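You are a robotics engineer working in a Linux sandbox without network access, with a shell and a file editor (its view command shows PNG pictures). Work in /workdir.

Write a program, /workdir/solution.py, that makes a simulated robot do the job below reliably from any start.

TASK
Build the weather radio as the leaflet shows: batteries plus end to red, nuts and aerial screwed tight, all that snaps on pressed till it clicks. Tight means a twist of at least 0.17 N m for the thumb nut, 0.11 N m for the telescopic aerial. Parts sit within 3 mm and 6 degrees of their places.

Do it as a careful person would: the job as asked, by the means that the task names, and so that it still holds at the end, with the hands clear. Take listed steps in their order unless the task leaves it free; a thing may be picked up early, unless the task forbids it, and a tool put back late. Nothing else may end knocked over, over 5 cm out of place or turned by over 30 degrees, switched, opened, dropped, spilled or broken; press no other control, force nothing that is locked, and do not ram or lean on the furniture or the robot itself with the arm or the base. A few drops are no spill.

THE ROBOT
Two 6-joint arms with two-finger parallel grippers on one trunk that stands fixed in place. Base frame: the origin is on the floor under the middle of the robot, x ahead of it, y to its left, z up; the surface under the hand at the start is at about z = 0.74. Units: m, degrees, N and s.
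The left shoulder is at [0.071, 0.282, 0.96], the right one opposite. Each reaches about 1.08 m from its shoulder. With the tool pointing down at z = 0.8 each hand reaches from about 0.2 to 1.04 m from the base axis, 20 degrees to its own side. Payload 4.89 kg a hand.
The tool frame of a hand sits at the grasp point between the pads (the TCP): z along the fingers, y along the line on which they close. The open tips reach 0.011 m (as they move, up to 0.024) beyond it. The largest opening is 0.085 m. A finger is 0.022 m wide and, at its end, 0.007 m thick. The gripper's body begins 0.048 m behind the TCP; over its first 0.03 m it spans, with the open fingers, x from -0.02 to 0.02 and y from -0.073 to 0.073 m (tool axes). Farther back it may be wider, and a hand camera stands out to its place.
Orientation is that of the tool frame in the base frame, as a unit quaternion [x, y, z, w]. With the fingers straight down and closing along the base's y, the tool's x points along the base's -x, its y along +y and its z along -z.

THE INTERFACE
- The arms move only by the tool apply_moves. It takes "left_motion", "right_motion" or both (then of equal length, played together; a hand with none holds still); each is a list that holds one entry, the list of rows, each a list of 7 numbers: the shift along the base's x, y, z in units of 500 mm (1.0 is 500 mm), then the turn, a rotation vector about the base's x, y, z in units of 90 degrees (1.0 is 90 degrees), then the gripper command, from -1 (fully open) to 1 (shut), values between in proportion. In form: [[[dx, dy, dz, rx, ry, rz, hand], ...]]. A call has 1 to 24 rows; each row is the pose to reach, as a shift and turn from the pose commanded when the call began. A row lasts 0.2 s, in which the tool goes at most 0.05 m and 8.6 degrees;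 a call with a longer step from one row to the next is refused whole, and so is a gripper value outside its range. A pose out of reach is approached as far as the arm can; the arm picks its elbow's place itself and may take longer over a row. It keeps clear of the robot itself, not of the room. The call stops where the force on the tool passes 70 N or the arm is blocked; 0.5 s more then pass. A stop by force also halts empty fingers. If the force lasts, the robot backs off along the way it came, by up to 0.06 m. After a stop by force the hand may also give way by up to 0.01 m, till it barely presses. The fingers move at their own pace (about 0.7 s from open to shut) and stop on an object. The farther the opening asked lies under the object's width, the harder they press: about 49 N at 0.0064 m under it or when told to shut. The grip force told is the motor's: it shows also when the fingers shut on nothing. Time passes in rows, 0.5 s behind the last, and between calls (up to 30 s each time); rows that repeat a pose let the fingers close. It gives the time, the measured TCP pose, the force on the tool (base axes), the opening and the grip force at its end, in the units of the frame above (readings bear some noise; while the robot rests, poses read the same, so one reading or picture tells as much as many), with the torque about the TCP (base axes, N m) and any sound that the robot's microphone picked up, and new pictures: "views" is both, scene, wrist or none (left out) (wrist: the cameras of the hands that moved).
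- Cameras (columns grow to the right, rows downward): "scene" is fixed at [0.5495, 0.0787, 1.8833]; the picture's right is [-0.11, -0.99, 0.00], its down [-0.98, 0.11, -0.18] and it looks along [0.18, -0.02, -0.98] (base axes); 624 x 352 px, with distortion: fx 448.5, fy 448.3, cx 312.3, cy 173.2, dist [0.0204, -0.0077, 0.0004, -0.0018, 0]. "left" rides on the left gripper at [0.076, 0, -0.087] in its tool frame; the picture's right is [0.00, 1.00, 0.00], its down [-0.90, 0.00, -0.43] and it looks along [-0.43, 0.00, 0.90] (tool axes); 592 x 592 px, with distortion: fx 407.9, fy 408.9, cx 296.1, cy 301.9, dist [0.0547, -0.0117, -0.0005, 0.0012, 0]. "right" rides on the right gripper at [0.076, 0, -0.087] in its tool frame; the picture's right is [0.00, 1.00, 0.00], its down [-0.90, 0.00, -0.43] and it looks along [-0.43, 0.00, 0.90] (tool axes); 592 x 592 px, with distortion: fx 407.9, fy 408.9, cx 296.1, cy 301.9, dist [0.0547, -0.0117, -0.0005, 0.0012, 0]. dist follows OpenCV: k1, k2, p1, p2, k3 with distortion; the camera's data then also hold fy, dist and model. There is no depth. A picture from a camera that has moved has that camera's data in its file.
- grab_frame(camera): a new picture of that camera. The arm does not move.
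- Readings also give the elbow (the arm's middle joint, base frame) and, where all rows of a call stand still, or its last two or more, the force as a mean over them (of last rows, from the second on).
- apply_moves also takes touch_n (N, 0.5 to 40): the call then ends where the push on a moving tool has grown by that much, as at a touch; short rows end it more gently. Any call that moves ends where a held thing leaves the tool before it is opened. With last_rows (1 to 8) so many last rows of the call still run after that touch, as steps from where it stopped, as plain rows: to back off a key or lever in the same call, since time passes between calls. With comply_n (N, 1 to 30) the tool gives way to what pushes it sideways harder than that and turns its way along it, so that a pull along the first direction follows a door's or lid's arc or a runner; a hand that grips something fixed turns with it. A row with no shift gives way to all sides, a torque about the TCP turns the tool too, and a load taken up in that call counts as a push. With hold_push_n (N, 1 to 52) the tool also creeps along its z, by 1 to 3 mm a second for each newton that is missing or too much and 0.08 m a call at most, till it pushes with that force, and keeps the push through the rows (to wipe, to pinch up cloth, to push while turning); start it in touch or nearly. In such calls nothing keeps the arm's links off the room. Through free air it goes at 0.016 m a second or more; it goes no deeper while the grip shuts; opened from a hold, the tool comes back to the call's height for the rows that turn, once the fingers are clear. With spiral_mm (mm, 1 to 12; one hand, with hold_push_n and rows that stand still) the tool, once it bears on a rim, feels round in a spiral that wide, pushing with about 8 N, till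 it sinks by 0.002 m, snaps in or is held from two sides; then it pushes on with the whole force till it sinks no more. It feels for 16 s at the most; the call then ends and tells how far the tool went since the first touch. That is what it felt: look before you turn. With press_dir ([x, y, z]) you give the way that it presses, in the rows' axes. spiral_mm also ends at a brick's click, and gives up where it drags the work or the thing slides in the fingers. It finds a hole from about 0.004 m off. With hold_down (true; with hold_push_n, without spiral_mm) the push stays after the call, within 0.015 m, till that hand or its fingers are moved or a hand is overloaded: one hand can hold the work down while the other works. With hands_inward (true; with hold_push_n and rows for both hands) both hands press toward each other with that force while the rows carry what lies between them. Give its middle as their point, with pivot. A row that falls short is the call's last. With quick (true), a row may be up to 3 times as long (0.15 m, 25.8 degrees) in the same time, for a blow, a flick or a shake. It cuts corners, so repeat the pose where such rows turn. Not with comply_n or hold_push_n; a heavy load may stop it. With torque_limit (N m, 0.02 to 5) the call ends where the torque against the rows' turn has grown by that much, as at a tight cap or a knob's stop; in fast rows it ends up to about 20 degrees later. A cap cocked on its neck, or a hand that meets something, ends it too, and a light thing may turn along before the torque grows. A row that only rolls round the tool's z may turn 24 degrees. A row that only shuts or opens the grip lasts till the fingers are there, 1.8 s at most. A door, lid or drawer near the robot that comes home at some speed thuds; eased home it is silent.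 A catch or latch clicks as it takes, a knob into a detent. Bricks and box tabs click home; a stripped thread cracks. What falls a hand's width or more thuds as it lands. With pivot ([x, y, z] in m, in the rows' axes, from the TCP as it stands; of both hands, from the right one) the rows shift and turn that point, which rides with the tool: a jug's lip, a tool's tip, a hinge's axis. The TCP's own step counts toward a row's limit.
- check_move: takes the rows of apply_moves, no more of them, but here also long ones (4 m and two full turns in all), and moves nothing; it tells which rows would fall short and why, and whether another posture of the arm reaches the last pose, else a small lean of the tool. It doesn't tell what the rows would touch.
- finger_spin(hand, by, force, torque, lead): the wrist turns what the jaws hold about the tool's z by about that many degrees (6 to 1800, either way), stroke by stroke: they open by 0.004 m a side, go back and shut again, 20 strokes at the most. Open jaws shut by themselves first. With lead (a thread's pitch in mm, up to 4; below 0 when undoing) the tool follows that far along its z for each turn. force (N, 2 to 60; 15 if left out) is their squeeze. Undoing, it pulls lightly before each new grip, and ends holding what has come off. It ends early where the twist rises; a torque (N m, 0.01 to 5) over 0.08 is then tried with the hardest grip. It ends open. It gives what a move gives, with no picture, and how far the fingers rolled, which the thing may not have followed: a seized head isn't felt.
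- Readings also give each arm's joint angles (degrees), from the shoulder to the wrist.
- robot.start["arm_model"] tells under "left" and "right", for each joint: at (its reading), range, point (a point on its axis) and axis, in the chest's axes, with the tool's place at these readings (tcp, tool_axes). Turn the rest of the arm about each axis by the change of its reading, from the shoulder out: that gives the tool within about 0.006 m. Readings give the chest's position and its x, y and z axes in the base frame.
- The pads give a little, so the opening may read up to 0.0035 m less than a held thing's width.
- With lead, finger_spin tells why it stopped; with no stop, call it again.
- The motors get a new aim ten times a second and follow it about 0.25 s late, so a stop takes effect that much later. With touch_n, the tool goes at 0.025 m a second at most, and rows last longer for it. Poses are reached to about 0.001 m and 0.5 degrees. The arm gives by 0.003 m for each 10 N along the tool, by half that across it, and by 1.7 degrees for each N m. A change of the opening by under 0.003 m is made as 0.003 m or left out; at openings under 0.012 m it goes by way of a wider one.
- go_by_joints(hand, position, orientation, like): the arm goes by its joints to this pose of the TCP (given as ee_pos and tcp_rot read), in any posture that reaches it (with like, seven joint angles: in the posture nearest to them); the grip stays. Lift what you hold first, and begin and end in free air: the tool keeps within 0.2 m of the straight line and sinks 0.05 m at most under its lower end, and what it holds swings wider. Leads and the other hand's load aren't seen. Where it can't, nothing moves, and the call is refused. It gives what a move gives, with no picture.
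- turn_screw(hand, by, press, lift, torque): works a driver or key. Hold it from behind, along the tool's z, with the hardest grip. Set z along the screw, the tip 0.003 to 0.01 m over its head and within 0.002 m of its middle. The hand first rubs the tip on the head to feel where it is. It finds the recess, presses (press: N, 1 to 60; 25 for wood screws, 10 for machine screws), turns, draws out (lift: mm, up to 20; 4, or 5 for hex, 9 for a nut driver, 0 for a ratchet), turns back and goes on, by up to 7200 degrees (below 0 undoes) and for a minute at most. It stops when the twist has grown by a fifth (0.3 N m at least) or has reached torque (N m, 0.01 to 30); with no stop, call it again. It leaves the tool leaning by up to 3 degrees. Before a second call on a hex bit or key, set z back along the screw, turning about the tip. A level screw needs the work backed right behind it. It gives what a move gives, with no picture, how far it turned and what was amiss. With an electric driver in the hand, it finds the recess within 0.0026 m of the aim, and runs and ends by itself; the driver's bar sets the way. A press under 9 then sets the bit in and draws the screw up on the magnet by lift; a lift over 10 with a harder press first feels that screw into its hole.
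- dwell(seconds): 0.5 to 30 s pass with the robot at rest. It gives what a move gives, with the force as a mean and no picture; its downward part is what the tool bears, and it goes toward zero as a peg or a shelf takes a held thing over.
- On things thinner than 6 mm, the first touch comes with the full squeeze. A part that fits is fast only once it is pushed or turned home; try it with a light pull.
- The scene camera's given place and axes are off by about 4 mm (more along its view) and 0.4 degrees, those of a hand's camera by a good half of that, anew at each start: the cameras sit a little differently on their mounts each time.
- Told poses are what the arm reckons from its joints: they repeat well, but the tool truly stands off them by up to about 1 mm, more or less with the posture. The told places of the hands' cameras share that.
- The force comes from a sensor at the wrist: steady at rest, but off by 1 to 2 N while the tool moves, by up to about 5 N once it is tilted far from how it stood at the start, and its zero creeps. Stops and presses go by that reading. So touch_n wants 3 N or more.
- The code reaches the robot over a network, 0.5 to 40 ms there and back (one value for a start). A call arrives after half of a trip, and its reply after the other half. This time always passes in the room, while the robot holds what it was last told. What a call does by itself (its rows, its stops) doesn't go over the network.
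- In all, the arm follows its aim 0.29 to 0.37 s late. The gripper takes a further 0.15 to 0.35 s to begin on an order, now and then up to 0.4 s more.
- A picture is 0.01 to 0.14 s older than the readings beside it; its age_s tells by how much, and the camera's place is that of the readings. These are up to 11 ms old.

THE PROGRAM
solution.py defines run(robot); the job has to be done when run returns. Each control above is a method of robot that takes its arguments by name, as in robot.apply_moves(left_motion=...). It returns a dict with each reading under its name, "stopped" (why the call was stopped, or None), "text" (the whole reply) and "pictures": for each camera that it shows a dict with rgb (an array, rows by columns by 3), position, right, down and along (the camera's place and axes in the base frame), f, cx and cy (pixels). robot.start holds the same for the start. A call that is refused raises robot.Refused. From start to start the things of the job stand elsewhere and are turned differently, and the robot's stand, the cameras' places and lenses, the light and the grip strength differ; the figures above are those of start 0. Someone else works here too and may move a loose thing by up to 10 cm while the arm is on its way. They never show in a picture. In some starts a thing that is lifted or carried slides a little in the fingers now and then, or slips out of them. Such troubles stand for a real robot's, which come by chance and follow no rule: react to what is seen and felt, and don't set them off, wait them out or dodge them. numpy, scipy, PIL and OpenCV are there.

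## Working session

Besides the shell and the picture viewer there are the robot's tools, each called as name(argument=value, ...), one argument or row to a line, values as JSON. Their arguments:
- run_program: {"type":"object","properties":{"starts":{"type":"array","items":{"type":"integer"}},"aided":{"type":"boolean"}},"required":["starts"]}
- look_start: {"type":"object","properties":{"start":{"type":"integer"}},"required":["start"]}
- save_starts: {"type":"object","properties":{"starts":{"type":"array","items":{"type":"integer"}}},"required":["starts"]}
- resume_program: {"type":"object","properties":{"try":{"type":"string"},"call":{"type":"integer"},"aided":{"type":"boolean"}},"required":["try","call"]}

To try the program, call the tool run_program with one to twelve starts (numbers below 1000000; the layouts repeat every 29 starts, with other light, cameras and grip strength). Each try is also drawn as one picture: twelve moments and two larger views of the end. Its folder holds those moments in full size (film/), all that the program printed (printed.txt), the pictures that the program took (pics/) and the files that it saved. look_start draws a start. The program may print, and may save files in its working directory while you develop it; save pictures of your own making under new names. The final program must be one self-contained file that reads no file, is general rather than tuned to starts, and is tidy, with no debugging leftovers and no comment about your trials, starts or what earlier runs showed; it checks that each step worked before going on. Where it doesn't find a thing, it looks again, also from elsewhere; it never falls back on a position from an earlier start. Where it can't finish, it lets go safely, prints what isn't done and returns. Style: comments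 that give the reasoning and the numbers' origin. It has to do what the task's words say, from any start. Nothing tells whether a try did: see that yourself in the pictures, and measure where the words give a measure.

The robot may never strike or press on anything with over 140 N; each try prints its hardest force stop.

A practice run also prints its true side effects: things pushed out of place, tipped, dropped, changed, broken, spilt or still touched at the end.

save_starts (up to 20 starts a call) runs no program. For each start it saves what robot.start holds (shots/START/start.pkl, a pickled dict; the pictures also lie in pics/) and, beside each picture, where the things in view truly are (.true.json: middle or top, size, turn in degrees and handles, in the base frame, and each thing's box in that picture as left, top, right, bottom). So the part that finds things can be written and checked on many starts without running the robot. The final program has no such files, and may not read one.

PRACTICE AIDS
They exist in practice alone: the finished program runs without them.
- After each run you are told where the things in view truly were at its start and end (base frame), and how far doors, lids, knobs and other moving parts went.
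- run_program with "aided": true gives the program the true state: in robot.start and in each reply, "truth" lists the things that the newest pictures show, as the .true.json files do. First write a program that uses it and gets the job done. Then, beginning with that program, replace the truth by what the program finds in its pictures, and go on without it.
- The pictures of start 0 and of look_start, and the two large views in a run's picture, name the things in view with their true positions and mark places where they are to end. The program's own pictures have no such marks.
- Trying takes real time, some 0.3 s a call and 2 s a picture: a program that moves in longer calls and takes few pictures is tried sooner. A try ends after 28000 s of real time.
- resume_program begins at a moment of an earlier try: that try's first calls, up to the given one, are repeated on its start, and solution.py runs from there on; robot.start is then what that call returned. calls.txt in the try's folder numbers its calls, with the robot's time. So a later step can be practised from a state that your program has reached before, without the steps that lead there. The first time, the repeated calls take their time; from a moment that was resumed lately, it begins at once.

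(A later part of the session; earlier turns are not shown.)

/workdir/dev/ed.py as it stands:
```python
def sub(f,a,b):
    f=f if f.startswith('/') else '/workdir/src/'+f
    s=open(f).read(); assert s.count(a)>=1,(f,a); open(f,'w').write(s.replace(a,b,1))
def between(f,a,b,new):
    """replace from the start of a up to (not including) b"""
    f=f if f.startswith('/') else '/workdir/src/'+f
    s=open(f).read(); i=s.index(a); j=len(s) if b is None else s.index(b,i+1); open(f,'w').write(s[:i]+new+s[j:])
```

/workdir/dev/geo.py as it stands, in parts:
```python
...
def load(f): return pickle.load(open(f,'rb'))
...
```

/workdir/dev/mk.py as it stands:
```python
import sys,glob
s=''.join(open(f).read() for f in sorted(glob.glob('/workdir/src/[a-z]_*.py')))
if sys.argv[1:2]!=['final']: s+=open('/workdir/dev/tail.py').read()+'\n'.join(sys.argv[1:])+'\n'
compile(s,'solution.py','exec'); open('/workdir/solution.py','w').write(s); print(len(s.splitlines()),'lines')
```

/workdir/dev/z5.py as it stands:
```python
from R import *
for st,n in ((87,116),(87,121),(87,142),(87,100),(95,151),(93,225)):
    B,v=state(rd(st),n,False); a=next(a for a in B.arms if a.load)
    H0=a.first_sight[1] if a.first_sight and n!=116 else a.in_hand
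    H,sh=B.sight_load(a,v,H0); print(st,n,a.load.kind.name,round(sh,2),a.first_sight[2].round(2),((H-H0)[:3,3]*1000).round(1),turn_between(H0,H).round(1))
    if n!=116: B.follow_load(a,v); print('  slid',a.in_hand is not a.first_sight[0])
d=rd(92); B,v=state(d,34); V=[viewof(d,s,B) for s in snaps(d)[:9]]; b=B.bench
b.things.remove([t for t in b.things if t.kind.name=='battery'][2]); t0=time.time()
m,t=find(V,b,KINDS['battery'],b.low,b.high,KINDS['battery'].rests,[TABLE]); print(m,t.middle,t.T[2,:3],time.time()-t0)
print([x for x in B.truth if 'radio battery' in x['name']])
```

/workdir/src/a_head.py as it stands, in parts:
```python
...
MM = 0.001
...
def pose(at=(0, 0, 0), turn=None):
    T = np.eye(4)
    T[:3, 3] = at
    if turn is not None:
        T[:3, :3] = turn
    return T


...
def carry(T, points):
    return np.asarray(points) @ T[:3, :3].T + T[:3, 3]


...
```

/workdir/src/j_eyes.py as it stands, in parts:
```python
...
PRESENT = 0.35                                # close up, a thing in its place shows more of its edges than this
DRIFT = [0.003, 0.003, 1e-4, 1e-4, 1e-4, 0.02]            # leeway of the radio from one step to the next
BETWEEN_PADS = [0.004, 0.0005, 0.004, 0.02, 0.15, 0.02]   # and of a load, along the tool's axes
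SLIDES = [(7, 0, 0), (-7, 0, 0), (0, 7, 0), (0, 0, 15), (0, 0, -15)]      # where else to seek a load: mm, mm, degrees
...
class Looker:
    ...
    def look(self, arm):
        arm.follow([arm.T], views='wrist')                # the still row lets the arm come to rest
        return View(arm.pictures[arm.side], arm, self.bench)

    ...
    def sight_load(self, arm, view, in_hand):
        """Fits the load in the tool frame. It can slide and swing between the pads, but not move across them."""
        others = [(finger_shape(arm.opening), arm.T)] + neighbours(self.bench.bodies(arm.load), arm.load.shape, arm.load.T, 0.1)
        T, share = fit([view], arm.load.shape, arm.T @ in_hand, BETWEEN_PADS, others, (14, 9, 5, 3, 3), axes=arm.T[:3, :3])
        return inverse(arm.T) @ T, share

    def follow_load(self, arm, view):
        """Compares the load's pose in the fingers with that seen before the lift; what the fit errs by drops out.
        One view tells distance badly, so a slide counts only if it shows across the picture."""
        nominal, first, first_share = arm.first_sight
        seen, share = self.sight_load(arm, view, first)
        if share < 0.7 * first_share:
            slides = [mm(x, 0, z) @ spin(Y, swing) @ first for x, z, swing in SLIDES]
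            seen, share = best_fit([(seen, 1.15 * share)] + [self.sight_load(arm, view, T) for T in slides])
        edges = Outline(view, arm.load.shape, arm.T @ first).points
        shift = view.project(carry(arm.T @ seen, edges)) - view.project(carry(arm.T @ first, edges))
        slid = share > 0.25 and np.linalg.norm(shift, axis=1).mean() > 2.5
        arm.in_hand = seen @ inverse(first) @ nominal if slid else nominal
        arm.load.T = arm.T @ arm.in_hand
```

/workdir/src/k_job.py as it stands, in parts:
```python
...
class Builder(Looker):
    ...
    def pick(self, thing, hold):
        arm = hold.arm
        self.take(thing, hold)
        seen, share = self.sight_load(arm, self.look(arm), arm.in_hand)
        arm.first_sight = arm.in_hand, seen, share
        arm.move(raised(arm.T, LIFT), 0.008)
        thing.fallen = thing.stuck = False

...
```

```bash
cd /workdir/dev; export OPENBLAS_NUM_THREADS=1; python - <<'E'
from ed import *
sub('k_job.py',"""        seen, share = self.sight_load(arm, self.look(arm), arm.in_hand)
        arm.first_sight = arm.in_hand, seen, share
""","""        self.note_load(arm, self.look(arm))
""")
sub('j_eyes.py',"    def follow_load(",'''    def note_load(self, arm, view):
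        """Notes how a load looks before it is lifted. The jaws have centred it, so if it seems to lie to one side,
        the camera's mount is off by that much, up to 1 mm; a good half of that is mended each time."""
        seen, share = self.sight_load(arm, view, arm.in_hand)
        aside = carry(seen - arm.in_hand, arm.load.shape.middle)[1]
        mend = -0.6 * np.clip(aside, -MM, MM) * (share > PRESENT)
        arm.mount_error = arm.mount_error @ pose(mend * X)                    # the picture's right is the tool's y
        arm.first_sight = arm.in_hand, pose(mend * Y) @ seen, share

    def follow_load(''')
sub('j_eyes.py',"BETWEEN_PADS = [0.004, 0.0005,","BETWEEN_PADS = [0.004, 0.0010,")
E
sed -i 's/B,v=state(d,34)/B,v=state(d,40)/' z5.py; python z5.py | tail -2; cd ..; python dev/mk.py
```

```text
0.3704801996482867 [ 0.86880988 -0.25305693  0.75765593] [-0.99913701 -0.01082176 -0.04010154] 1.5740020275115967
[{'name': 'radio battery', 'centre': [0.754, -0.365, 0.753], 'size': [0.05, 0.026, 0.026], 'yaw': -60.0, 'tilt': 0, 'foot_top_z': [0.74, 0.766]}, {'name': 'radio battery', 'centre': [1.045, -0.292, 0.753], 'size': [0.05, 0.026, 0.026], 'yaw': -69.0, 'tilt': 0, 'foot_top_z': [0.74, 0.766]}, {'name': 'radio battery', 'centre': [0.869, -0.253, 0.758], 'size': [0.05, 0.026, 0.026], 'yaw': 101.0, 'tilt': 0, 'foot_top_z': [0.745, 0.771]}]
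1809 lines
```

run_program(
  starts=[90,92,95],
  aided=true,
)

```text
start 90: the program ran to its end; ended at 1211 s after 483 calls; force stops 0; side effects: none; picture: runs/021_start90/film.png
truly, at the start (base frame, m): radio chassis middle [0.788, 0.007, 0.769], turned -83.0 degrees; loudspeaker middle [0.942, -0.42, 0.756], turned -158.0 degrees; dynamo middle [0.728, -0.364, 0.766], turned 24.0 degrees; tuner board middle [0.741, 0.301, 0.76], turned -88.0 degrees; radio panel middle [0.912, 0.35, 0.754], turned -6.0 degrees; ferrite rod middle [0.619, -0.176, 0.748], turned -147.0 degrees; radio battery middle [0.947, -0.076, 0.753], turned -16.0 degrees; radio battery middle [0.737, -0.272, 0.753], turned 38.0 degrees; radio battery middle [0.843, -0.395, 0.753], turned -47.0 degrees; battery lid middle [0.962, -0.229, 0.752], turned 11.0 degrees; thumb nut middle [0.643, 0.056, 0.748], turned -33.0 degrees; thumb nut middle [0.634, -0.099, 0.748], turned 29.0 degrees; telescopic aerial middle [0.626, -0.329, 0.815], turned -92.0 degrees; small knob middle [0.653, 0.304, 0.749], turned -176.0 degrees; small knob middle [0.771, -0.192, 0.749], turned 22.0 degrees; tuning knob middle [0.621, -0.013, 0.749], turned -124.0 degrees
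truly, at the end (base frame, m): radio chassis middle [0.788, 0.006, 0.769], turned -83.0 degrees; radio panel middle [0.783, 0.044, 0.796], turned -83.0 degrees; battery lid middle [0.8, -0.095, 0.789], turned 96.0 degrees; thumb nut middle [0.762, 0.126, 0.794], turned -38.0 degrees; thumb nut middle [0.78, -0.04, 0.794], turned 28.0 degrees; telescopic aerial middle [0.626, -0.332, 0.815], turned -92.0 degrees; small knob middle [0.73, 0.095, 0.796], turned -169.0 degrees; small knob middle [0.736, 0.052, 0.796], turned 29.0 degrees; tuning knob middle [0.742, 0.003, 0.796], turned -86.0 degrees; winding crank middle [0.828, -0.021, 0.802], turned -82.0 degrees; alert lamp middle [0.735, -0.045, 0.788], turned -160.0 degrees; lamp dome middle [0.891, 0.204, 0.753], turned -162.0 degrees; parts rest middle [0.628, -0.275, 0.75], turned -92.0 degrees; check valve middle [0.68, -0.675, 0.751], turned -90.0 degrees
Not done: bulb, cap, aerial

start 92: the program ran to its end; ended at 1138 s after 457 calls; force stops 0; side effects: none; picture: runs/021_start92/film.png
truly, at the start (base frame, m): radio chassis middle [0.79, -0.024, 0.769], turned -92.0 degrees; loudspeaker middle [0.706, -0.24, 0.756], turned 90.0 degrees; dynamo middle [0.96, -0.111, 0.766], turned 149.0 degrees; tuner board middle [0.703, 0.284, 0.76], turned -5.0 degrees; radio panel middle [0.918, 0.309, 0.754], turned -110.0 degrees; ferrite rod middle [0.627, -0.084, 0.748], turned 84.0 degrees; radio battery middle [0.754, -0.365, 0.753], turned -60.0 degrees; radio battery middle [1.045, -0.292, 0.753], turned -69.0 degrees; radio battery middle [0.869, -0.253, 0.758], turned 101.0 degrees; battery lid middle [0.949, -0.247, 0.752], turned 6.0 degrees; thumb nut middle [0.66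, -0.077, 0.748], turned 67.0 degrees; thumb nut middle [0.728, -0.302, 0.748], turned -162.0 degrees; telescopic aerial middle [0.637, -0.371, 0.815], turned -85.0 degrees; small knob middle [0.643, 0.141, 0.749], turned -174.0 degrees; small knob middle [0.763, -0.255, 0.749], turned 111.0 degrees; tuning knob middle [0.668, 0.057, 0.749], turned 179.0 degrees
truly, at the end (base frame, m): radio chassis middle [0.789, -0.024, 0.769], turned -92.0 degrees; dynamo middle [0.824, -0.044, 0.772], turned 88.0 degrees; radio panel middle [0.79, 0.015, 0.796], turned -92.0 degrees; battery lid middle [0.785, -0.125, 0.789], turned 88.0 degrees; thumb nut middle [0.783, 0.099, 0.794], turned 79.0 degrees; thumb nut middle [0.775, -0.068, 0.794], turned -153.0 degrees; telescopic aerial middle [0.637, -0.371, 0.815], turned -85.0 degrees; small knob middle [0.748, 0.073, 0.796], turned -131.0 degrees; small knob middle [0.746, 0.03, 0.796], turned 61.0 degrees; tuning knob middle [0.743, -0.02, 0.796], turned 108.0 degrees; winding crank middle [0.662, 0.016, 0.754], turned -29.0 degrees; alert lamp middle [0.621, -0.22, 0.747], turned -139.0 degrees; lamp dome middle [0.697, 0.164, 0.753], turned 171.0 degrees; parts rest middle [0.632, -0.313, 0.75], turned -85.0 degrees; check valve middle [0.68, -0.675, 0.751], turned -90.0 degrees; pump knob middle [0.76, -0.58, 0.754], turned -90.0 degrees
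Not done: crank, bulb, cap, aerial

start 95: the program ran to its end; ended at 442 s after 224 calls; force stops 0; side effects: none; picture: runs/021_start95/film.png
truly, at the start (base frame, m): radio chassis middle [0.815, -0.105, 0.769], turned -90.0 degrees; loudspeaker middle [0.608, -0.5, 0.756], turned -65.0 degrees; dynamo middle [0.73, -0.3, 0.766], turned 86.0 degrees; tuner board middle [0.709, 0.138, 0.76], turned -57.0 degrees; radio panel middle [0.909, 0.252, 0.754], turned -1.0 degrees; ferrite rod middle [0.632, -0.232, 0.748], turned -44.0 degrees; radio battery middle [0.709, -0.469, 0.753], turned -177.0 degrees; radio battery middle [0.768, -0.306, 0.753], turned 96.0 degrees; radio battery middle [0.757, -0.354, 0.755], turned 33.0 degrees; battery lid middle [1.098, -0.417, 0.752], turned -123.0 degrees; thumb nut middle [0.94, -0.101, 0.748], turned 57.0 degrees; thumb nut middle [0.65, -0.089, 0.748], turned 59.0 degrees; telescopic aerial middle [0.641, -0.413, 0.815], turned -92.0 degrees; small knob middle [0.621, 0.075, 0.749], turned -165.0 degrees; small knob middle [0.97, -0.05, 0.749], turned 88.0 degrees; tuning knob middle [0.898, 0.102, 0.749], turned 150.0 degrees
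truly, at the end (base frame, m): radio chassis middle [0.798, -0.085, 0.769], turned -91.0 degrees; dynamo middle [0.835, -0.106, 0.772], turned 89.0 degrees; tuner board middle [0.754, -0.036, 0.778], turned -92.0 degrees; radio panel middle [0.799, -0.046, 0.796], turned -91.0 degrees; radio battery middle [0.753, -0.186, 0.767], turned -92.0 degrees; radio battery middle [0.796, -0.186, 0.767], turned -91.0 degrees; radio battery middle [0.839, -0.187, 0.767], turned -90.0 degrees; battery lid middle [1.098, -0.417, 0.752], turned -123.0 degrees; thumb nut middle [0.94, -0.101, 0.748], turned 57.0 degrees; thumb nut middle [0.65, -0.089, 0.748], turned 59.0 degrees; telescopic aerial middle [0.641, -0.413, 0.815], turned -92.0 degrees; small knob middle [0.97, -0.05, 0.749], turned 88.0 degrees; tuning knob middle [0.898, 0.102, 0.749], turned 150.0 degrees; alert lamp middle [0.654, -0.148, 0.747], turned 145.0 degrees; lamp dome middle [0.668, -0.037, 0.753], turned 108.0 degrees; parts rest middle [0.643, -0.355, 0.75], turned -92.0 degrees
Not done: lid, thumb nut, thumb nut, tuning knob, small knob, small knob, crank, bulb, cap, aerial
```

```bash
cd /workdir; cat > dev/L.sh <<'E'
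#!/bin/bash
# L.sh start from to : trimmed log
f=$(ls -d /workdir/runs/*_start$1 | tail -1)/dev.txt
awk "/STEP $2 /{p=1} /STEP ${3:-99} /{p=0} p" $f | sed 's/ TRUE-me/ T/; s/ yaw.*tilt/ t/; s/ z \[0.*//; s/apply_ //; s/-0\.0\b/0/g; s/\b0\.0\b/0/g; s/the right tool went since the first touch/went/; s/the left tool went since the first touch/went/; s/share //; s/  */ /g' | cut -c1-${W:-170}
E
chmod +x dev/L.sh; ls runs/021_start90; dev/L.sh 90 7 | grep -v "gripped\|refit chassis" | head -190
```

```text
calls.txt
dev.txt
film
film.png
log.pkl
pics
printed.txt
snaps.pkl
solution.py
[187] STEP 7 panel cpu 25 t 355
[187] take panel l lean 0 w 12 open 34 cost 0 at [0.913 0.353 0.778]
[190] refit panel 1 0.81 [-0.7 -0.5 0.1][0 0 -0.1] T [1.0 0 0] t 0
[192] refit panel 2 0.77 [0.1 0 0.1][0 0 0] T [0 0 0] t 0
[195] sight 0.58 [0.6 -0.3 -0.3][0.5 -0.3 0.1] T [0 1.0 0] t 0
[196] insert panel l lean 0 w 12 open 34 cost 0.1 at [0.786 0.045 0.82]
[199] sight 0.57 [-0.4 -0.2 -0.4][-0.1 0.2 0.1] T [0 1.0 0] t 0
[202] l {'touch_n': 4} at [785.9 43.9 820.2] F [0.1 1.3 0.8] tz 0.02 w 0.0118 | touch
[203] l {'hold_push_n': 6} at [786.1 43.9 820.2] F [-2.2 1.0 7.6] tz 0.07 w 0.0118 | 
[204] eased z 821.3 F [0.4 -0.3 0.4]
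[204] lowered True [0.6 -0.2 1.0][0.2 -0.1 0] F [0.3 0.1 -1.6] []
[207] inspect panel 0.79 [-3.4 0.4 0.5][0 0.2 -0.3] T [0 3.0 0] t 0
[207] STEP 8 lid cpu 26 t 391
[207] take lid r lean 15 w 50 open 72 cost 0.3 at [0.959 -0.23 0.774]
[210] refit lid 1 0.85 [0.7 1.1 -0.1][0 0 0.2] T [0 -1.0 0] t 0
[212] refit lid 2 0.83 [0.3 -0.2 -0.1][0 0 0] T [0 -1.0 0] t 0
[215] sight 0.97 [-0.5 0 0.6][-0.1 0.6 0.4] T [0 -1.0 0] t 0
[216] insert lid r lean 15 w 50 open 72 cost 0.3 at [0.8 -0.1 0.812]
[219] sight 0.97 [0.1 -0.1 -0.5][0.1 -0.1 -0.1] T [1.0 -1.0 0] t 0
[222] r {'touch_n': 4} at [799.2 -95.1 816.4] F [-1.4 0.3 0.9] tz -0.04 w 0.05 | touch
[223] r {'hold_push_n': 20} at [799.5 -95.6 813.9] F [-3.0 -2.1 16.7] tz -0.22 w 0.05 | 
[225] eased z 814.5 F [1.6 -2.0 1.8]
[225] lowered True [0.3 0 2.4][0.1 -0.3 0.2] F [0.2 -1.6 0.9] []
[228] inspect lid 0.99 [0.3 -0.1 1.6][-0.3 1.6 -0.1] T [1.0 -1.0 2.0] t 2
[228] approach lid r lean 0 w 0 open 0 cost 0 at [0.798 -0.093 0.834]
[232] r {'touch_n': 4} at [798.8 -93.5 827.0] F [-0.2 -0.2 2.3] tz 0.01 w 0 | touch
[232] top high 0.9 z 827.0
[233] r {'hold_push_n': 15} at [798.6 -93.8 826.3] F [-3.7 -1.4 14.4] tz 0.03 w 0 | 
[234] r {'hold_push_n': 25} at [798.7 -93.8 826.2] F [-5.7 -2.5 24.1] tz 0.04 w 0 | 
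[235] r {'hold_push_n': 35} at [798.7 -93.8 826.1] F [-8.6 -3.5 34.8] tz 0.05 w 0 | 
[236] r {'hold_push_n': 45} at [798.8 -93.8 826.0] F [-11.1 -5.0 44.4] tz 0.04 w 0 | 
[237] r {'hold_push_n': 52} at [798.9 -93.8 826.0] F [-13.3 -5.5 53.5] tz 0.03 w 0 | 
[239] eased z 826.8 F [-0.3 -0.3 1.4]
[240] Trouble: the lid does not click.
[240] RECOVER
[240] STEP 8 lid cpu 27 t 452
[240] take lid r lean 0 w 10 open 32 cost 0 at [0.799 -0.094 0.814]
[242] refit lid 1 0.87 [0.3 0.3 0][0 0 0] T [1.0 -1.0 2.0] t 2
[244] refit lid 2 0.83 [0 0 0.1][0 0 0] T [1.0 -1.0 2.0] t 2
[247] sight 0.94 [-0.4 0.5 -1.0][-0.2 0.6 -0.1] T [1.0 0 1.0] t 1
[248] insert lid r lean 0 w 10 open 32 cost 0 at [0.799 -0.094 0.814]
[250] sight 0.99 [0.2 -0.1 0][0 -0.2 0] T [1.0 0 1.0] t 2
[253] r {'touch_n': 4} at [799.4 -94.4 814.8] F [-0.4 0 -0.2] tz 0.01 w 0.01 | touch
[254] r {'hold_push_n': 20} at [799.0 -94.0 811.6] F [-5.5 -0.4 18.4] tz 0.01 w 0.01 | heard: snap
[256] eased z 811.6 F [-0.2 2.4 0.8]
[256] lowered True [-0.2 -0.4 -2.0][0.1 -0.4 -0.2] F [-0.4 1.9 -0.5] ['snap']
[259] inspect lid 0.99 [0.1 0.2 0.3][-0.9 0.2 0] T [1.0 0 -1.0] t 0
[259] STEP 9 thumb nut cpu 28 t 479
[259] take thumb nut l lean 0 w 25 open 47 cost 0 at [0.642 0.056 0.767]
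[262] refit thumb nut 1 0.88 [0.6 -0.2 0][0 0 0] T [0 0 1.0] t 0
[264] refit thumb nut 2 0.88 [-0.1 0.1 0][0 0 0] T [0 0 1.0] t 0
[267] sight 0.81 [0.2 0.1 -0.1][0 -0.3 0] T [0 1.0 1.0] t 0
[268] insert thumb nut l lean 0 w 25 open 47 cost 0 at [0.762 0.127 0.819]
[271] sight 0.84 [0.1 -0.1 0.2][0 -0.3 0] T [0 0 1.0] t 0
[274] l {'touch_n': 4} at [762.5 126.1 819.4] F [0.3 0.6 0.1] tz 0.04 w 0.0248 | touch
[275] l {'hold_push_n': 6} at [762.5 126.1 819.4] F [-1.2 1.3 6.2] tz 0.06 w 0.0248 | 
[276] eased z 819.4 F [0 0.3 -1.1]
[276] lowered True [-0.6 -0.3 0][0.1 -0.1 0.1] F [0.5 0.4 -2.4] []
[279] inspect thumb nut 0.94 [-0.3 -0.4 0.9][9.9 -3.0 -0.1] T [-1.0 1.0 1.0] t 0
[279] approach thumb nut l lean 0 w 25 open 47 cost 0 at [0.763 0.125 0.819]
[283] l finger {'by': 1440, 'torque': 0.22000000000000003} at [762.0 126.3 817.9] F [0.7 0.6 -0.6] tz 0 w 0.0377 | fingers rolled: 1050.0
[284] l finger {'by': 1440, 'torque': 0.22000000000000003} at [761.5 125.4 816.0] F [0.8 0.3 -0.6] tz 0.02 w 0.0377 | fingers rolled: 900.0
[285] l finger {'by': 930, 'torque': 0.22000000000000003} at [762.4 126.2 815.8] F [0.8 0.4 -1.0] tz 0.02 w 0.0363 | fingers rolled: 199.0; stopped: the twist at the wris
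[287] approach thumb nut l lean 0 w 0 open 0 cost 0 at [0.762 0.125 0.839]
[291] l {'touch_n': 4} at [761.9 125.5 826.3] F [1.2 0.6 0] tz 0.01 w 0 | touch
[291] top high -4.6 z 826.3
[292] STEP 10 thumb nut cpu 29 t 699
[292] take thumb nut r lean 0 w 25 open 47 cost 0 at [0.633 -0.099 0.768]
[295] refit thumb nut 1 0.86 [0.3 -0.3 0][0 0 0] T [0 0 1.0] t 0
[297] refit thumb nut 2 0.86 [0.6 0.2 0][0 0 0] T [0 0 1.0] t 0
[300] sight 0.82 [-0.1 -0.1 0.4][0 0 0] T [0 0 0] t 0
[301] insert thumb nut r lean 0 w 25 open 47 cost 0 at [0.78 -0.04 0.819]
[304] sight 0.81 [-0.3 -0.3 0][0 -0.2 0] T [0 0 1.0] t 0
[307] r {'touch_n': 4} at [780.2 -40.3 823.4] F [-1.2 -0.1 0.2] tz -0.01 w 0.0244 | touch
[308] r {'hold_push_n': 6} at [779.9 -40.1 819.5] F [-2.0 -0.6 6.0] tz 0 w 0.0244 | 
[309] eased z 819.5 F [-3.3 1.1 1.5]
[309] lowered True [0.1 -0.1 0.1][0.2 -0.1 0.3] F [-3.7 -0.5 0.9] []
[312] inspect thumb nut 0.96 [-0.3 0.3 0.5][9.9 2.0 0] T [0 1.0 1.0] t 0
[312] approach thumb nut r lean 0 w 25 open 47 cost 0 at [0.78 -0.041 0.819]
[316] r finger {'by': 1440, 'torque': 0.22000000000000003} at [779.6 -40.6 818.0] F [-0.6 -0.6 0.5] tz 0.01 w 0.0363 | fingers rolled: 1050.0
[317] r finger {'by': 1440, 'torque': 0.22000000000000003} at [779.6 -40.1 816.2] F [0.1 -1.3 0.1] tz 0.01 w 0.0374 | fingers rolled: 900.0
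[318] r finger {'by': 930, 'torque': 0.22000000000000003} at [779.5 -40.2 815.4] F [-0.8 -0.7 0.5] tz 0.01 w 0.0363 | fingers rolled: 199.0; stopped: the twist at the wri
[320] approach thumb nut r lean 0 w 0 open 0 cost 0 at [0.78 -0.04 0.839]
[324] r {'touch_n': 4} at [779.7 -40.0 825.5] F [0.2 -1.0 0.4] tz 0.03 w 0 | touch
[324] top high -5.3 z 825.5
[325] STEP 11 tuning knob cpu 30 t 918
[325] take tuning knob r lean 0 w 34 open 56 cost 0 at [0.62 -0.014 0.766]
[327] refit tuning knob 1 0.89 [0.1 0 0][0 0 0] T [1.0 1.0 1.0] t 0
[329] refit tuning knob 2 0.87 [0.2 0 0][0 0 0.5] T [0 1.0 1.0] t 0
[332] sight 0.64 [-1.4 -0.2 0.1][0 0.1 0] T [1.0 0 1.0] t 0
[333] insert tuning knob r lean 0 w 34 open 56 cost 0 at [0.741 0.002 0.815]
[336] sight 0.85 [0.3 0.1 -0.2][0 -0.4 0] T [0 0 0] t 1
[339] r {'touch_n': 4} at [741.7 2.9 815.5] F [-0.2 -1.4 1.0] tz 0.04 w 0.0337 | touch
[340] r {'hold_push_n': 6} at [741.9 2.9 815.4] F [-1.1 -1.6 6.0] tz 0.03 w 0.0337 | 
[341] eased z 815.5 F [-0.5 -0.6 0.8]
[341] lowered True [-0.3 -0.2 0.5][0.1 0.3 0.1] F [-0.6 -1.0 0.4] []
[344] inspect tuning knob 0.93 [-1.2 0.2 0.4][1.9 4.3 -0.1] T [1.0 1.0 1.0] t 0
[344] approach tuning knob r lean 0 w 0 open 0 cost 0 at [0.741 0.002 0.837]
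[348] r {'touch_n': 4} at [741.2 2.4 829.6] F [-0.4 -0.7 2.6] tz 0.03 w 0 | touch
[348] top high 0.6 z 829.6
[349] r {'hold_push_n': 15} at [741.6 2.5 829.4] F [-2.7 -2.3 14.6] tz 0.03 w 0 | 
[350] r {'hold_push_n': 25} at [742.0 2.7 829.2] F [-5.4 -3.4 24.3] tz 0.03 w 0 | 
[351] r {'hold_push_n': 35} at [742.2 2.8 829.0] F [-8.0 -4.9 35.2] tz 0.03 w 0 | 
[352] r {'hold_push_n': 45} at [742.1 2.8 828.0] F [-11.2 -6.2 46.0] tz 0.07 w 0 | heard: snap
[355] eased z 829.0 F [0.5 -0.4 -0.3]
[356] STEP 12 small knob cpu 31 t 966
[356] take small knob l lean 0 w 22 open 44 cost 0 at [0.652 0.304 0.767]
[359] refit small knob 1 0.94 [0.2 -0.8 0][0 0 0] T [0 0 1.0] t 0
[361] refit small knob 2 0.92 [0 -0.1 0][0 0 0] T [1.0 0 1.0] t 0
[364] sight 0.79 [-0.8 0 -0.1][0 -0.3 0] T [0 0 2.0] t 0
[365] insert small knob l lean 0 w 22 open 44 cost 0 at [0.731 0.095 0.816]
[368] sight 0.73 [0.1 0.1 0.4][0 0.3 0] T [1.0 0 1.0] t 0
[371] l {'touch_n': 4} at [731.7 94.5 825.9] F [1.3 0.5 -0.3] tz 0.03 w 0.0215 | touch
[372] l {'hold_push_n': 6} at [731.7 94.5 825.9] F [-0.4 1.0 5.7] tz 0.03 w 0.0215 | 
[373] l {'hold_push_n': 8, 'spiral_mm': 3} at [729.5 93.7 816.1] F [1.4 0.7 0.3] tz 0.04 w 0.0215 | went: [-0.0021, -0.0009, -0.0098]; stopped in row 6 (left hand): it sa
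[373] eased z 816.1 F [0.3 0.7 1.2]
[373] lowered True [0.4 -1.9 0.2][0.4 0.1 -0.2] F [1.4 0.7 0.3] []
[376] inspect small knob 0.94 [0.7 -1.8 2.0][2.1 0.8 0] T [-1.0 0 1.0] t 0
[376] approach small knob l lean 0 w 0 open 0 cost 0 at [0.731 0.094 0.837]
[380] l {'touch_n': 4} at [731.3 94.2 830.4] F [0.9 0.7 0] tz 0.02 w 0 | touch
[380] top high 1.3 z 830.4
[381] l {'hold_push_n': 15} at [731.5 94.3 828.9] F [-2.6 2.2 15.2] tz 0.02 w 0 | heard: snap
[383] eased z 829.1 F [-0.5 -0.2 0.7]
[384] STEP 13 small knob cpu 32 t 1015
[384] take small knob r lean 0 w 22 open 44 cost 0 at [0.77 -0.192 0.767]
[387] refit small knob 1 0.84 [0.1 0.1 0][0 0 0] T [0 0 1.0] t 0
[389] refit small knob 2 0.82 [0.1 0 0][0 0 0] T [0 0 1.0] t 0
[392] sight 0.71 [0.1 -0.1 0.7][0 -0.5 0] T [0 0 0] t 0
[393] insert small knob r lean 0 w 22 open 44 cost 0 at [0.736 0.051 0.816]
[396] sight 0.86 [-0.2 -0.1 0][0 0.1 0] T [0 0 0] t 1
[399] r {'touch_n': 4} at [735.5 51.9 817.0] F [-0.3 -0.7 1.2] tz 0 w 0.0215 | touch
[400] r {'hold_push_n': 6} at [735.8 52.0 816.9] F [-1.2 -1.3 5.5] tz 0 w 0.0215 | 
[402] eased z 817.0 F [-0.6 0 0.6]
[402] lowered True [-0.1 0.1 1.1][-0.4 0.3 0.2] F [-1.0 -1.0 0.5] []
[405] inspect small knob 0.94 [0.1 -0.1 1.1][3.5 -4.1 0] T [0 0 1.0] t 0
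[405] approach small knob r lean 0 w 0 open 0 cost 0 at [0.736 0.052 0.837]
[409] r {'touch_n': 4} at [736.1 52.4 829.6] F [0.1 -0.8 1.5] tz 0.02 w 0 | touch
[409] top high 0.5 z 829.6
[410] r {'hold_push_n': 15} at [736.4 52.4 829.2] F [-2.2 -2.4 14.5] tz 0.01 w 0 | 
[411] r {'hold_push_n': 25} at [736.4 52.2 828.2] F [-4.7 -3.5 24.9] tz 0 w 0 | heard: snap
[414] eased z 829.2 F [0.1 0.7 0.3]
[415] STEP 14 crank cpu 33 t 1066
[415] take crank l lean 45 w 44 open 66 cost 1.3 at [0.64 0.237 0.765]
[418] refit crank 1 0.90 [0.7 0 0][0 0 0.8] 
[420] refit crank 2 0.88 [0 0 0][0 0 0] 
[423] sight 0.67 [-1.3 0.2 2.7][-0.5 1.9 0.9] 
[424] put_down l lean 45 w 44 open 66 cost 1.3 at [0.67 0.214 0.765]
[428] sight 0.71 [1.0 0.1 -1.8][0.3 -3.1 -0.3] 
[430] l {'touch_n': 4} at [669.7 213.8 765.4] F [0.8 0 0.4] tz 0 w 0.0433 | touch
[432] take crank l lean 0 w 22 open 44 cost 0 at [0.67 0.195 0.768]
[434] refit crank 1 0.87 [-0.3 0 0][0 0 1.3] 
[436] refit crank 2 0.85 [0 0.1 0][0 0 -0.1] 
[439] sight 0.69 [-0.6 0.4 0.6][0 -2.8 -0.3] 
[440] insert crank l lean 0 w 22 open 44 cost 0 at [0.826 -0.01 0.816]
[443] sight 0.64 [-0.3 -0.6 -0.1][0 0.1 0.3] 
[446] l {'touch_n': 4} at [825.2 -10.5 825.8] F [1.5 0.1 -0.3] tz 0.03 w 0.0218 | touch
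[447] l {'hold_push_n': 6} at [824.8 -11.2 820.2] F [1.8 0.5 -0.8] tz 0.03 w 0.0218 | 
[448] l {'hold_push_n': 8, 'spiral_mm': 3} at [827.0 -11.9 817.4] F [0.6 0.2 0.4] tz 0.02 w 0.0218 | went: [0.0018, -0.0014, 0.0007]; stopped in row 6 (left hand): it san
[448] eased z 817.4 F [-0.7 -0.3 1.8]
[448] lowered True [1.3 1.8 1.4][-0.3 -0.1 -0.2] F [0.6 0.2 0.4] []
[451] inspect crank 0.86 [-0.6 0.9 0.7][-0.9 -0.2 0.9] 
[451] approach crank l lean 0 w 0 open 0 cost 0 at [0.825 -0.01 0.837]
[455] l {'touch_n': 4} at [824.9 -10.6 830.3] F [1.0 0.2 -0.4] tz 0.03 w 0 | touch
[455] top high 1.2 z 830.3
[456] l {'hold_push_n': 15} at [825.5 -11.0 830.2] F [-1.9 1.5 15.0] tz 0.04 w 0 | 
[457] l {'hold_push_n': 25} at [825.5 -11.0 830.0] F [-4.7 2.7 25.3] tz 0.04 w 0 | 
[458] l {'hold_push_n': 35} at [825.2 -11.2 829.1] F [-7.2 4.5 35.5] tz 0.04 w 0 | heard: snap
[460] eased z 829.4 F [0.5 0.7 1.6]
[461] STEP 15 bulb cpu 34 t 1165
[461] take bulb l lean 23 w 14 open 36 cost 0.5 at [0.72 -0.183 0.768]
[463] refit bulb 1 0.52 [-0.7 -0.1 0][0 0 -8.6] 
[465] refit bulb 2 0.52 [0.1 1.6 0][0 0 -1.6] 
[468] sight nan [0 0 0][0 0 0] 
[469] insert bulb l lean 67 w 14 open 36 cost 2.9 at [0.715 -0.055 0.813]
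[473] sight 0.42 [-0.8 0.2 -0.3][0 0.7 -0.1] 
[473] SLID [-0.8 0.2 -0.3][0 0.7 -0.1] 
[477] eased z 813.2 F [0.2 -0.4 1.1]
[477] lowered True [-0.2 -0.3 -1.1][-0.3 0 0] F [0.6 0.6 1.3] []
[480] inspect bulb 0.71 [-0.4 1.7 -0.2][-1.1 1.1 0.3] 
[480] Trouble: no hand can get at the bulb.
[480] RECOVER
[480] STEP 15 bulb cpu 37 t 1198
[480] Trouble: no hand can get at the bulb.
[480] RECOVER
[480] STEP 15 bulb cpu 38 t 1198
[480] Trouble: no hand can get at the bulb.
[480] RECOVER
[480] STEP 15 bulb cpu 38 t 1198
[480] Trouble: no hand can get at the bulb.
[480] RECOVER
```

```bash
cd /workdir; dev/L.sh 90 7 9 | grep "refit chassis"; echo; dev/L.sh 92 14 | grep -v "gripped\|refit chassis\|RECOVER" | head -70; echo; dev/L.sh 95 8 | head -40
```

```text
[199] refit chassis 1 nan [0 0 0][0 0 0] 
[207] refit chassis 1 0.46 [0.2 -3.8 0][0 0 0] 
[219] refit chassis 1 0.47 [-0.9 5.4 0][0 0 -0.1] 
[228] refit chassis 1 0.66 [-0.1 -0.4 0][0 0 0.1] 
[230] refit chassis 1 0.83 [0.7 -0.5 0][0 0 0] 
[250] refit chassis 1 0.87 [0.6 -0.4 0][0 0 0] 
[259] refit chassis 1 0.82 [-0.3 0.3 0][0 0 0] 

[424] STEP 14 crank cpu 35 t 1062
[424] take crank l lean 45 w 44 open 66 cost 1.3 at [0.636 0.395 0.765]
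[427] refit crank 1 0.88 [0.5 -0.8 0][0 0 0.9] 
[429] refit crank 2 0.83 [0 0.2 0][0 0 0] 
[432] sight 0.63 [-1.0 0.3 1.2][-0.4 1.4 0.6] 
[433] put_down l lean 45 w 44 open 66 cost 1.3 at [0.637 0.095 0.765]
[437] sight 0.74 [0.5 -0.6 -0.8][0.1 -2.4 -0.1] 
[439] l {'touch_n': 4} at [636.9 94.6 765.1] F [1.4 0.1 2.6] tz 0.05 w 0.0432 | touch
[441] take crank r lean 0 w 22 open 44 cost 0 at [0.646 0.079 0.768]
[444] refit crank 1 0.89 [0.1 0.3 0][0 0 0.9] 
[446] refit crank 2 0.86 [0 0.1 0][0 0 -0.1] 
[449] sight 0.77 [-0.3 -0.2 0.6][-0.1 1.4 0.1] 
[450] insert crank r lean 0 w 22 open 44 cost 0 at [0.824 -0.045 0.816]
[451] r {} at [647.0 79.7 847.5] F [0.9 0.7 -0.1] tz -0.01 w 0 | stopped in row 2 (right hand): the held thing left the tool; the commanded pose is now the measured one
[451] Trouble: the crank slipped out of the fingers.
[451] STEP 14 crank cpu 36 t 1115
[451] SEARCH crank
[456] find crank 0.57 [0.661 0.017 0.754][-0.02 -0.04 1.0]
[456] Trouble: no hand can bring the crank to its place.
[456] STEP 14 crank cpu 38 t 1131
[456] Trouble: no hand can bring the crank to its place.
[456] STEP 14 crank cpu 39 t 1131
[456] Trouble: no hand can bring the crank to its place.
[456] STEP 14 crank cpu 39 t 1131
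[456] Trouble: no hand can bring the crank to its place.
[456] STEP 14 crank cpu 39 t 1131
[456] Trouble: no hand can bring the crank to its place.
[456] STEP 14 crank cpu 40 t 1131
[456] Trouble: no hand can bring the crank to its place.
[456] STEP 14 crank cpu 40 t 1131
[456] Trouble: no hand can bring the crank to its place.
[457] Not done: crank, bulb, cap, aerial
[457] END cpu 41

[223] STEP 8 lid cpu 29 t 428
[223] Trouble: the chassis can not be gripped.
[223] RECOVER
[223] STEP 8 lid cpu 30 t 428
[223] Trouble: the chassis can not be gripped.
[223] RECOVER
[223] STEP 8 lid cpu 31 t 428
[223] Trouble: the chassis can not be gripped.
[223] RECOVER
[223] STEP 8 lid cpu 32 t 428
[223] Trouble: the chassis can not be gripped.
[223] RECOVER
[223] STEP 8 lid cpu 33 t 428
[223] Trouble: the chassis can not be gripped.
[223] RECOVER
[223] STEP 8 lid cpu 34 t 428
[223] Trouble: the chassis can not be gripped.
[223] RECOVER
[223] STEP 8 lid cpu 35 t 428
[223] Trouble: the chassis can not be gripped.
[223] RECOVER
[223] STEP 8 lid cpu 36 t 428
[223] Trouble: the chassis can not be gripped.
[223] RECOVER
[224] Not done: lid, thumb nut, thumb nut, tuning knob, small knob, small knob, crank, bulb, cap, aerial
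[224] END cpu 37
```

```bash
cd /workdir/dev; export OPENBLAS_NUM_THREADS=1; python R.py 92:449:crank,bulb 92:454:crank,bulb 92:456:crank,bulb 90:468:bulb 90:473:bulb 90:480:bulb
```

```text
(no output)
```

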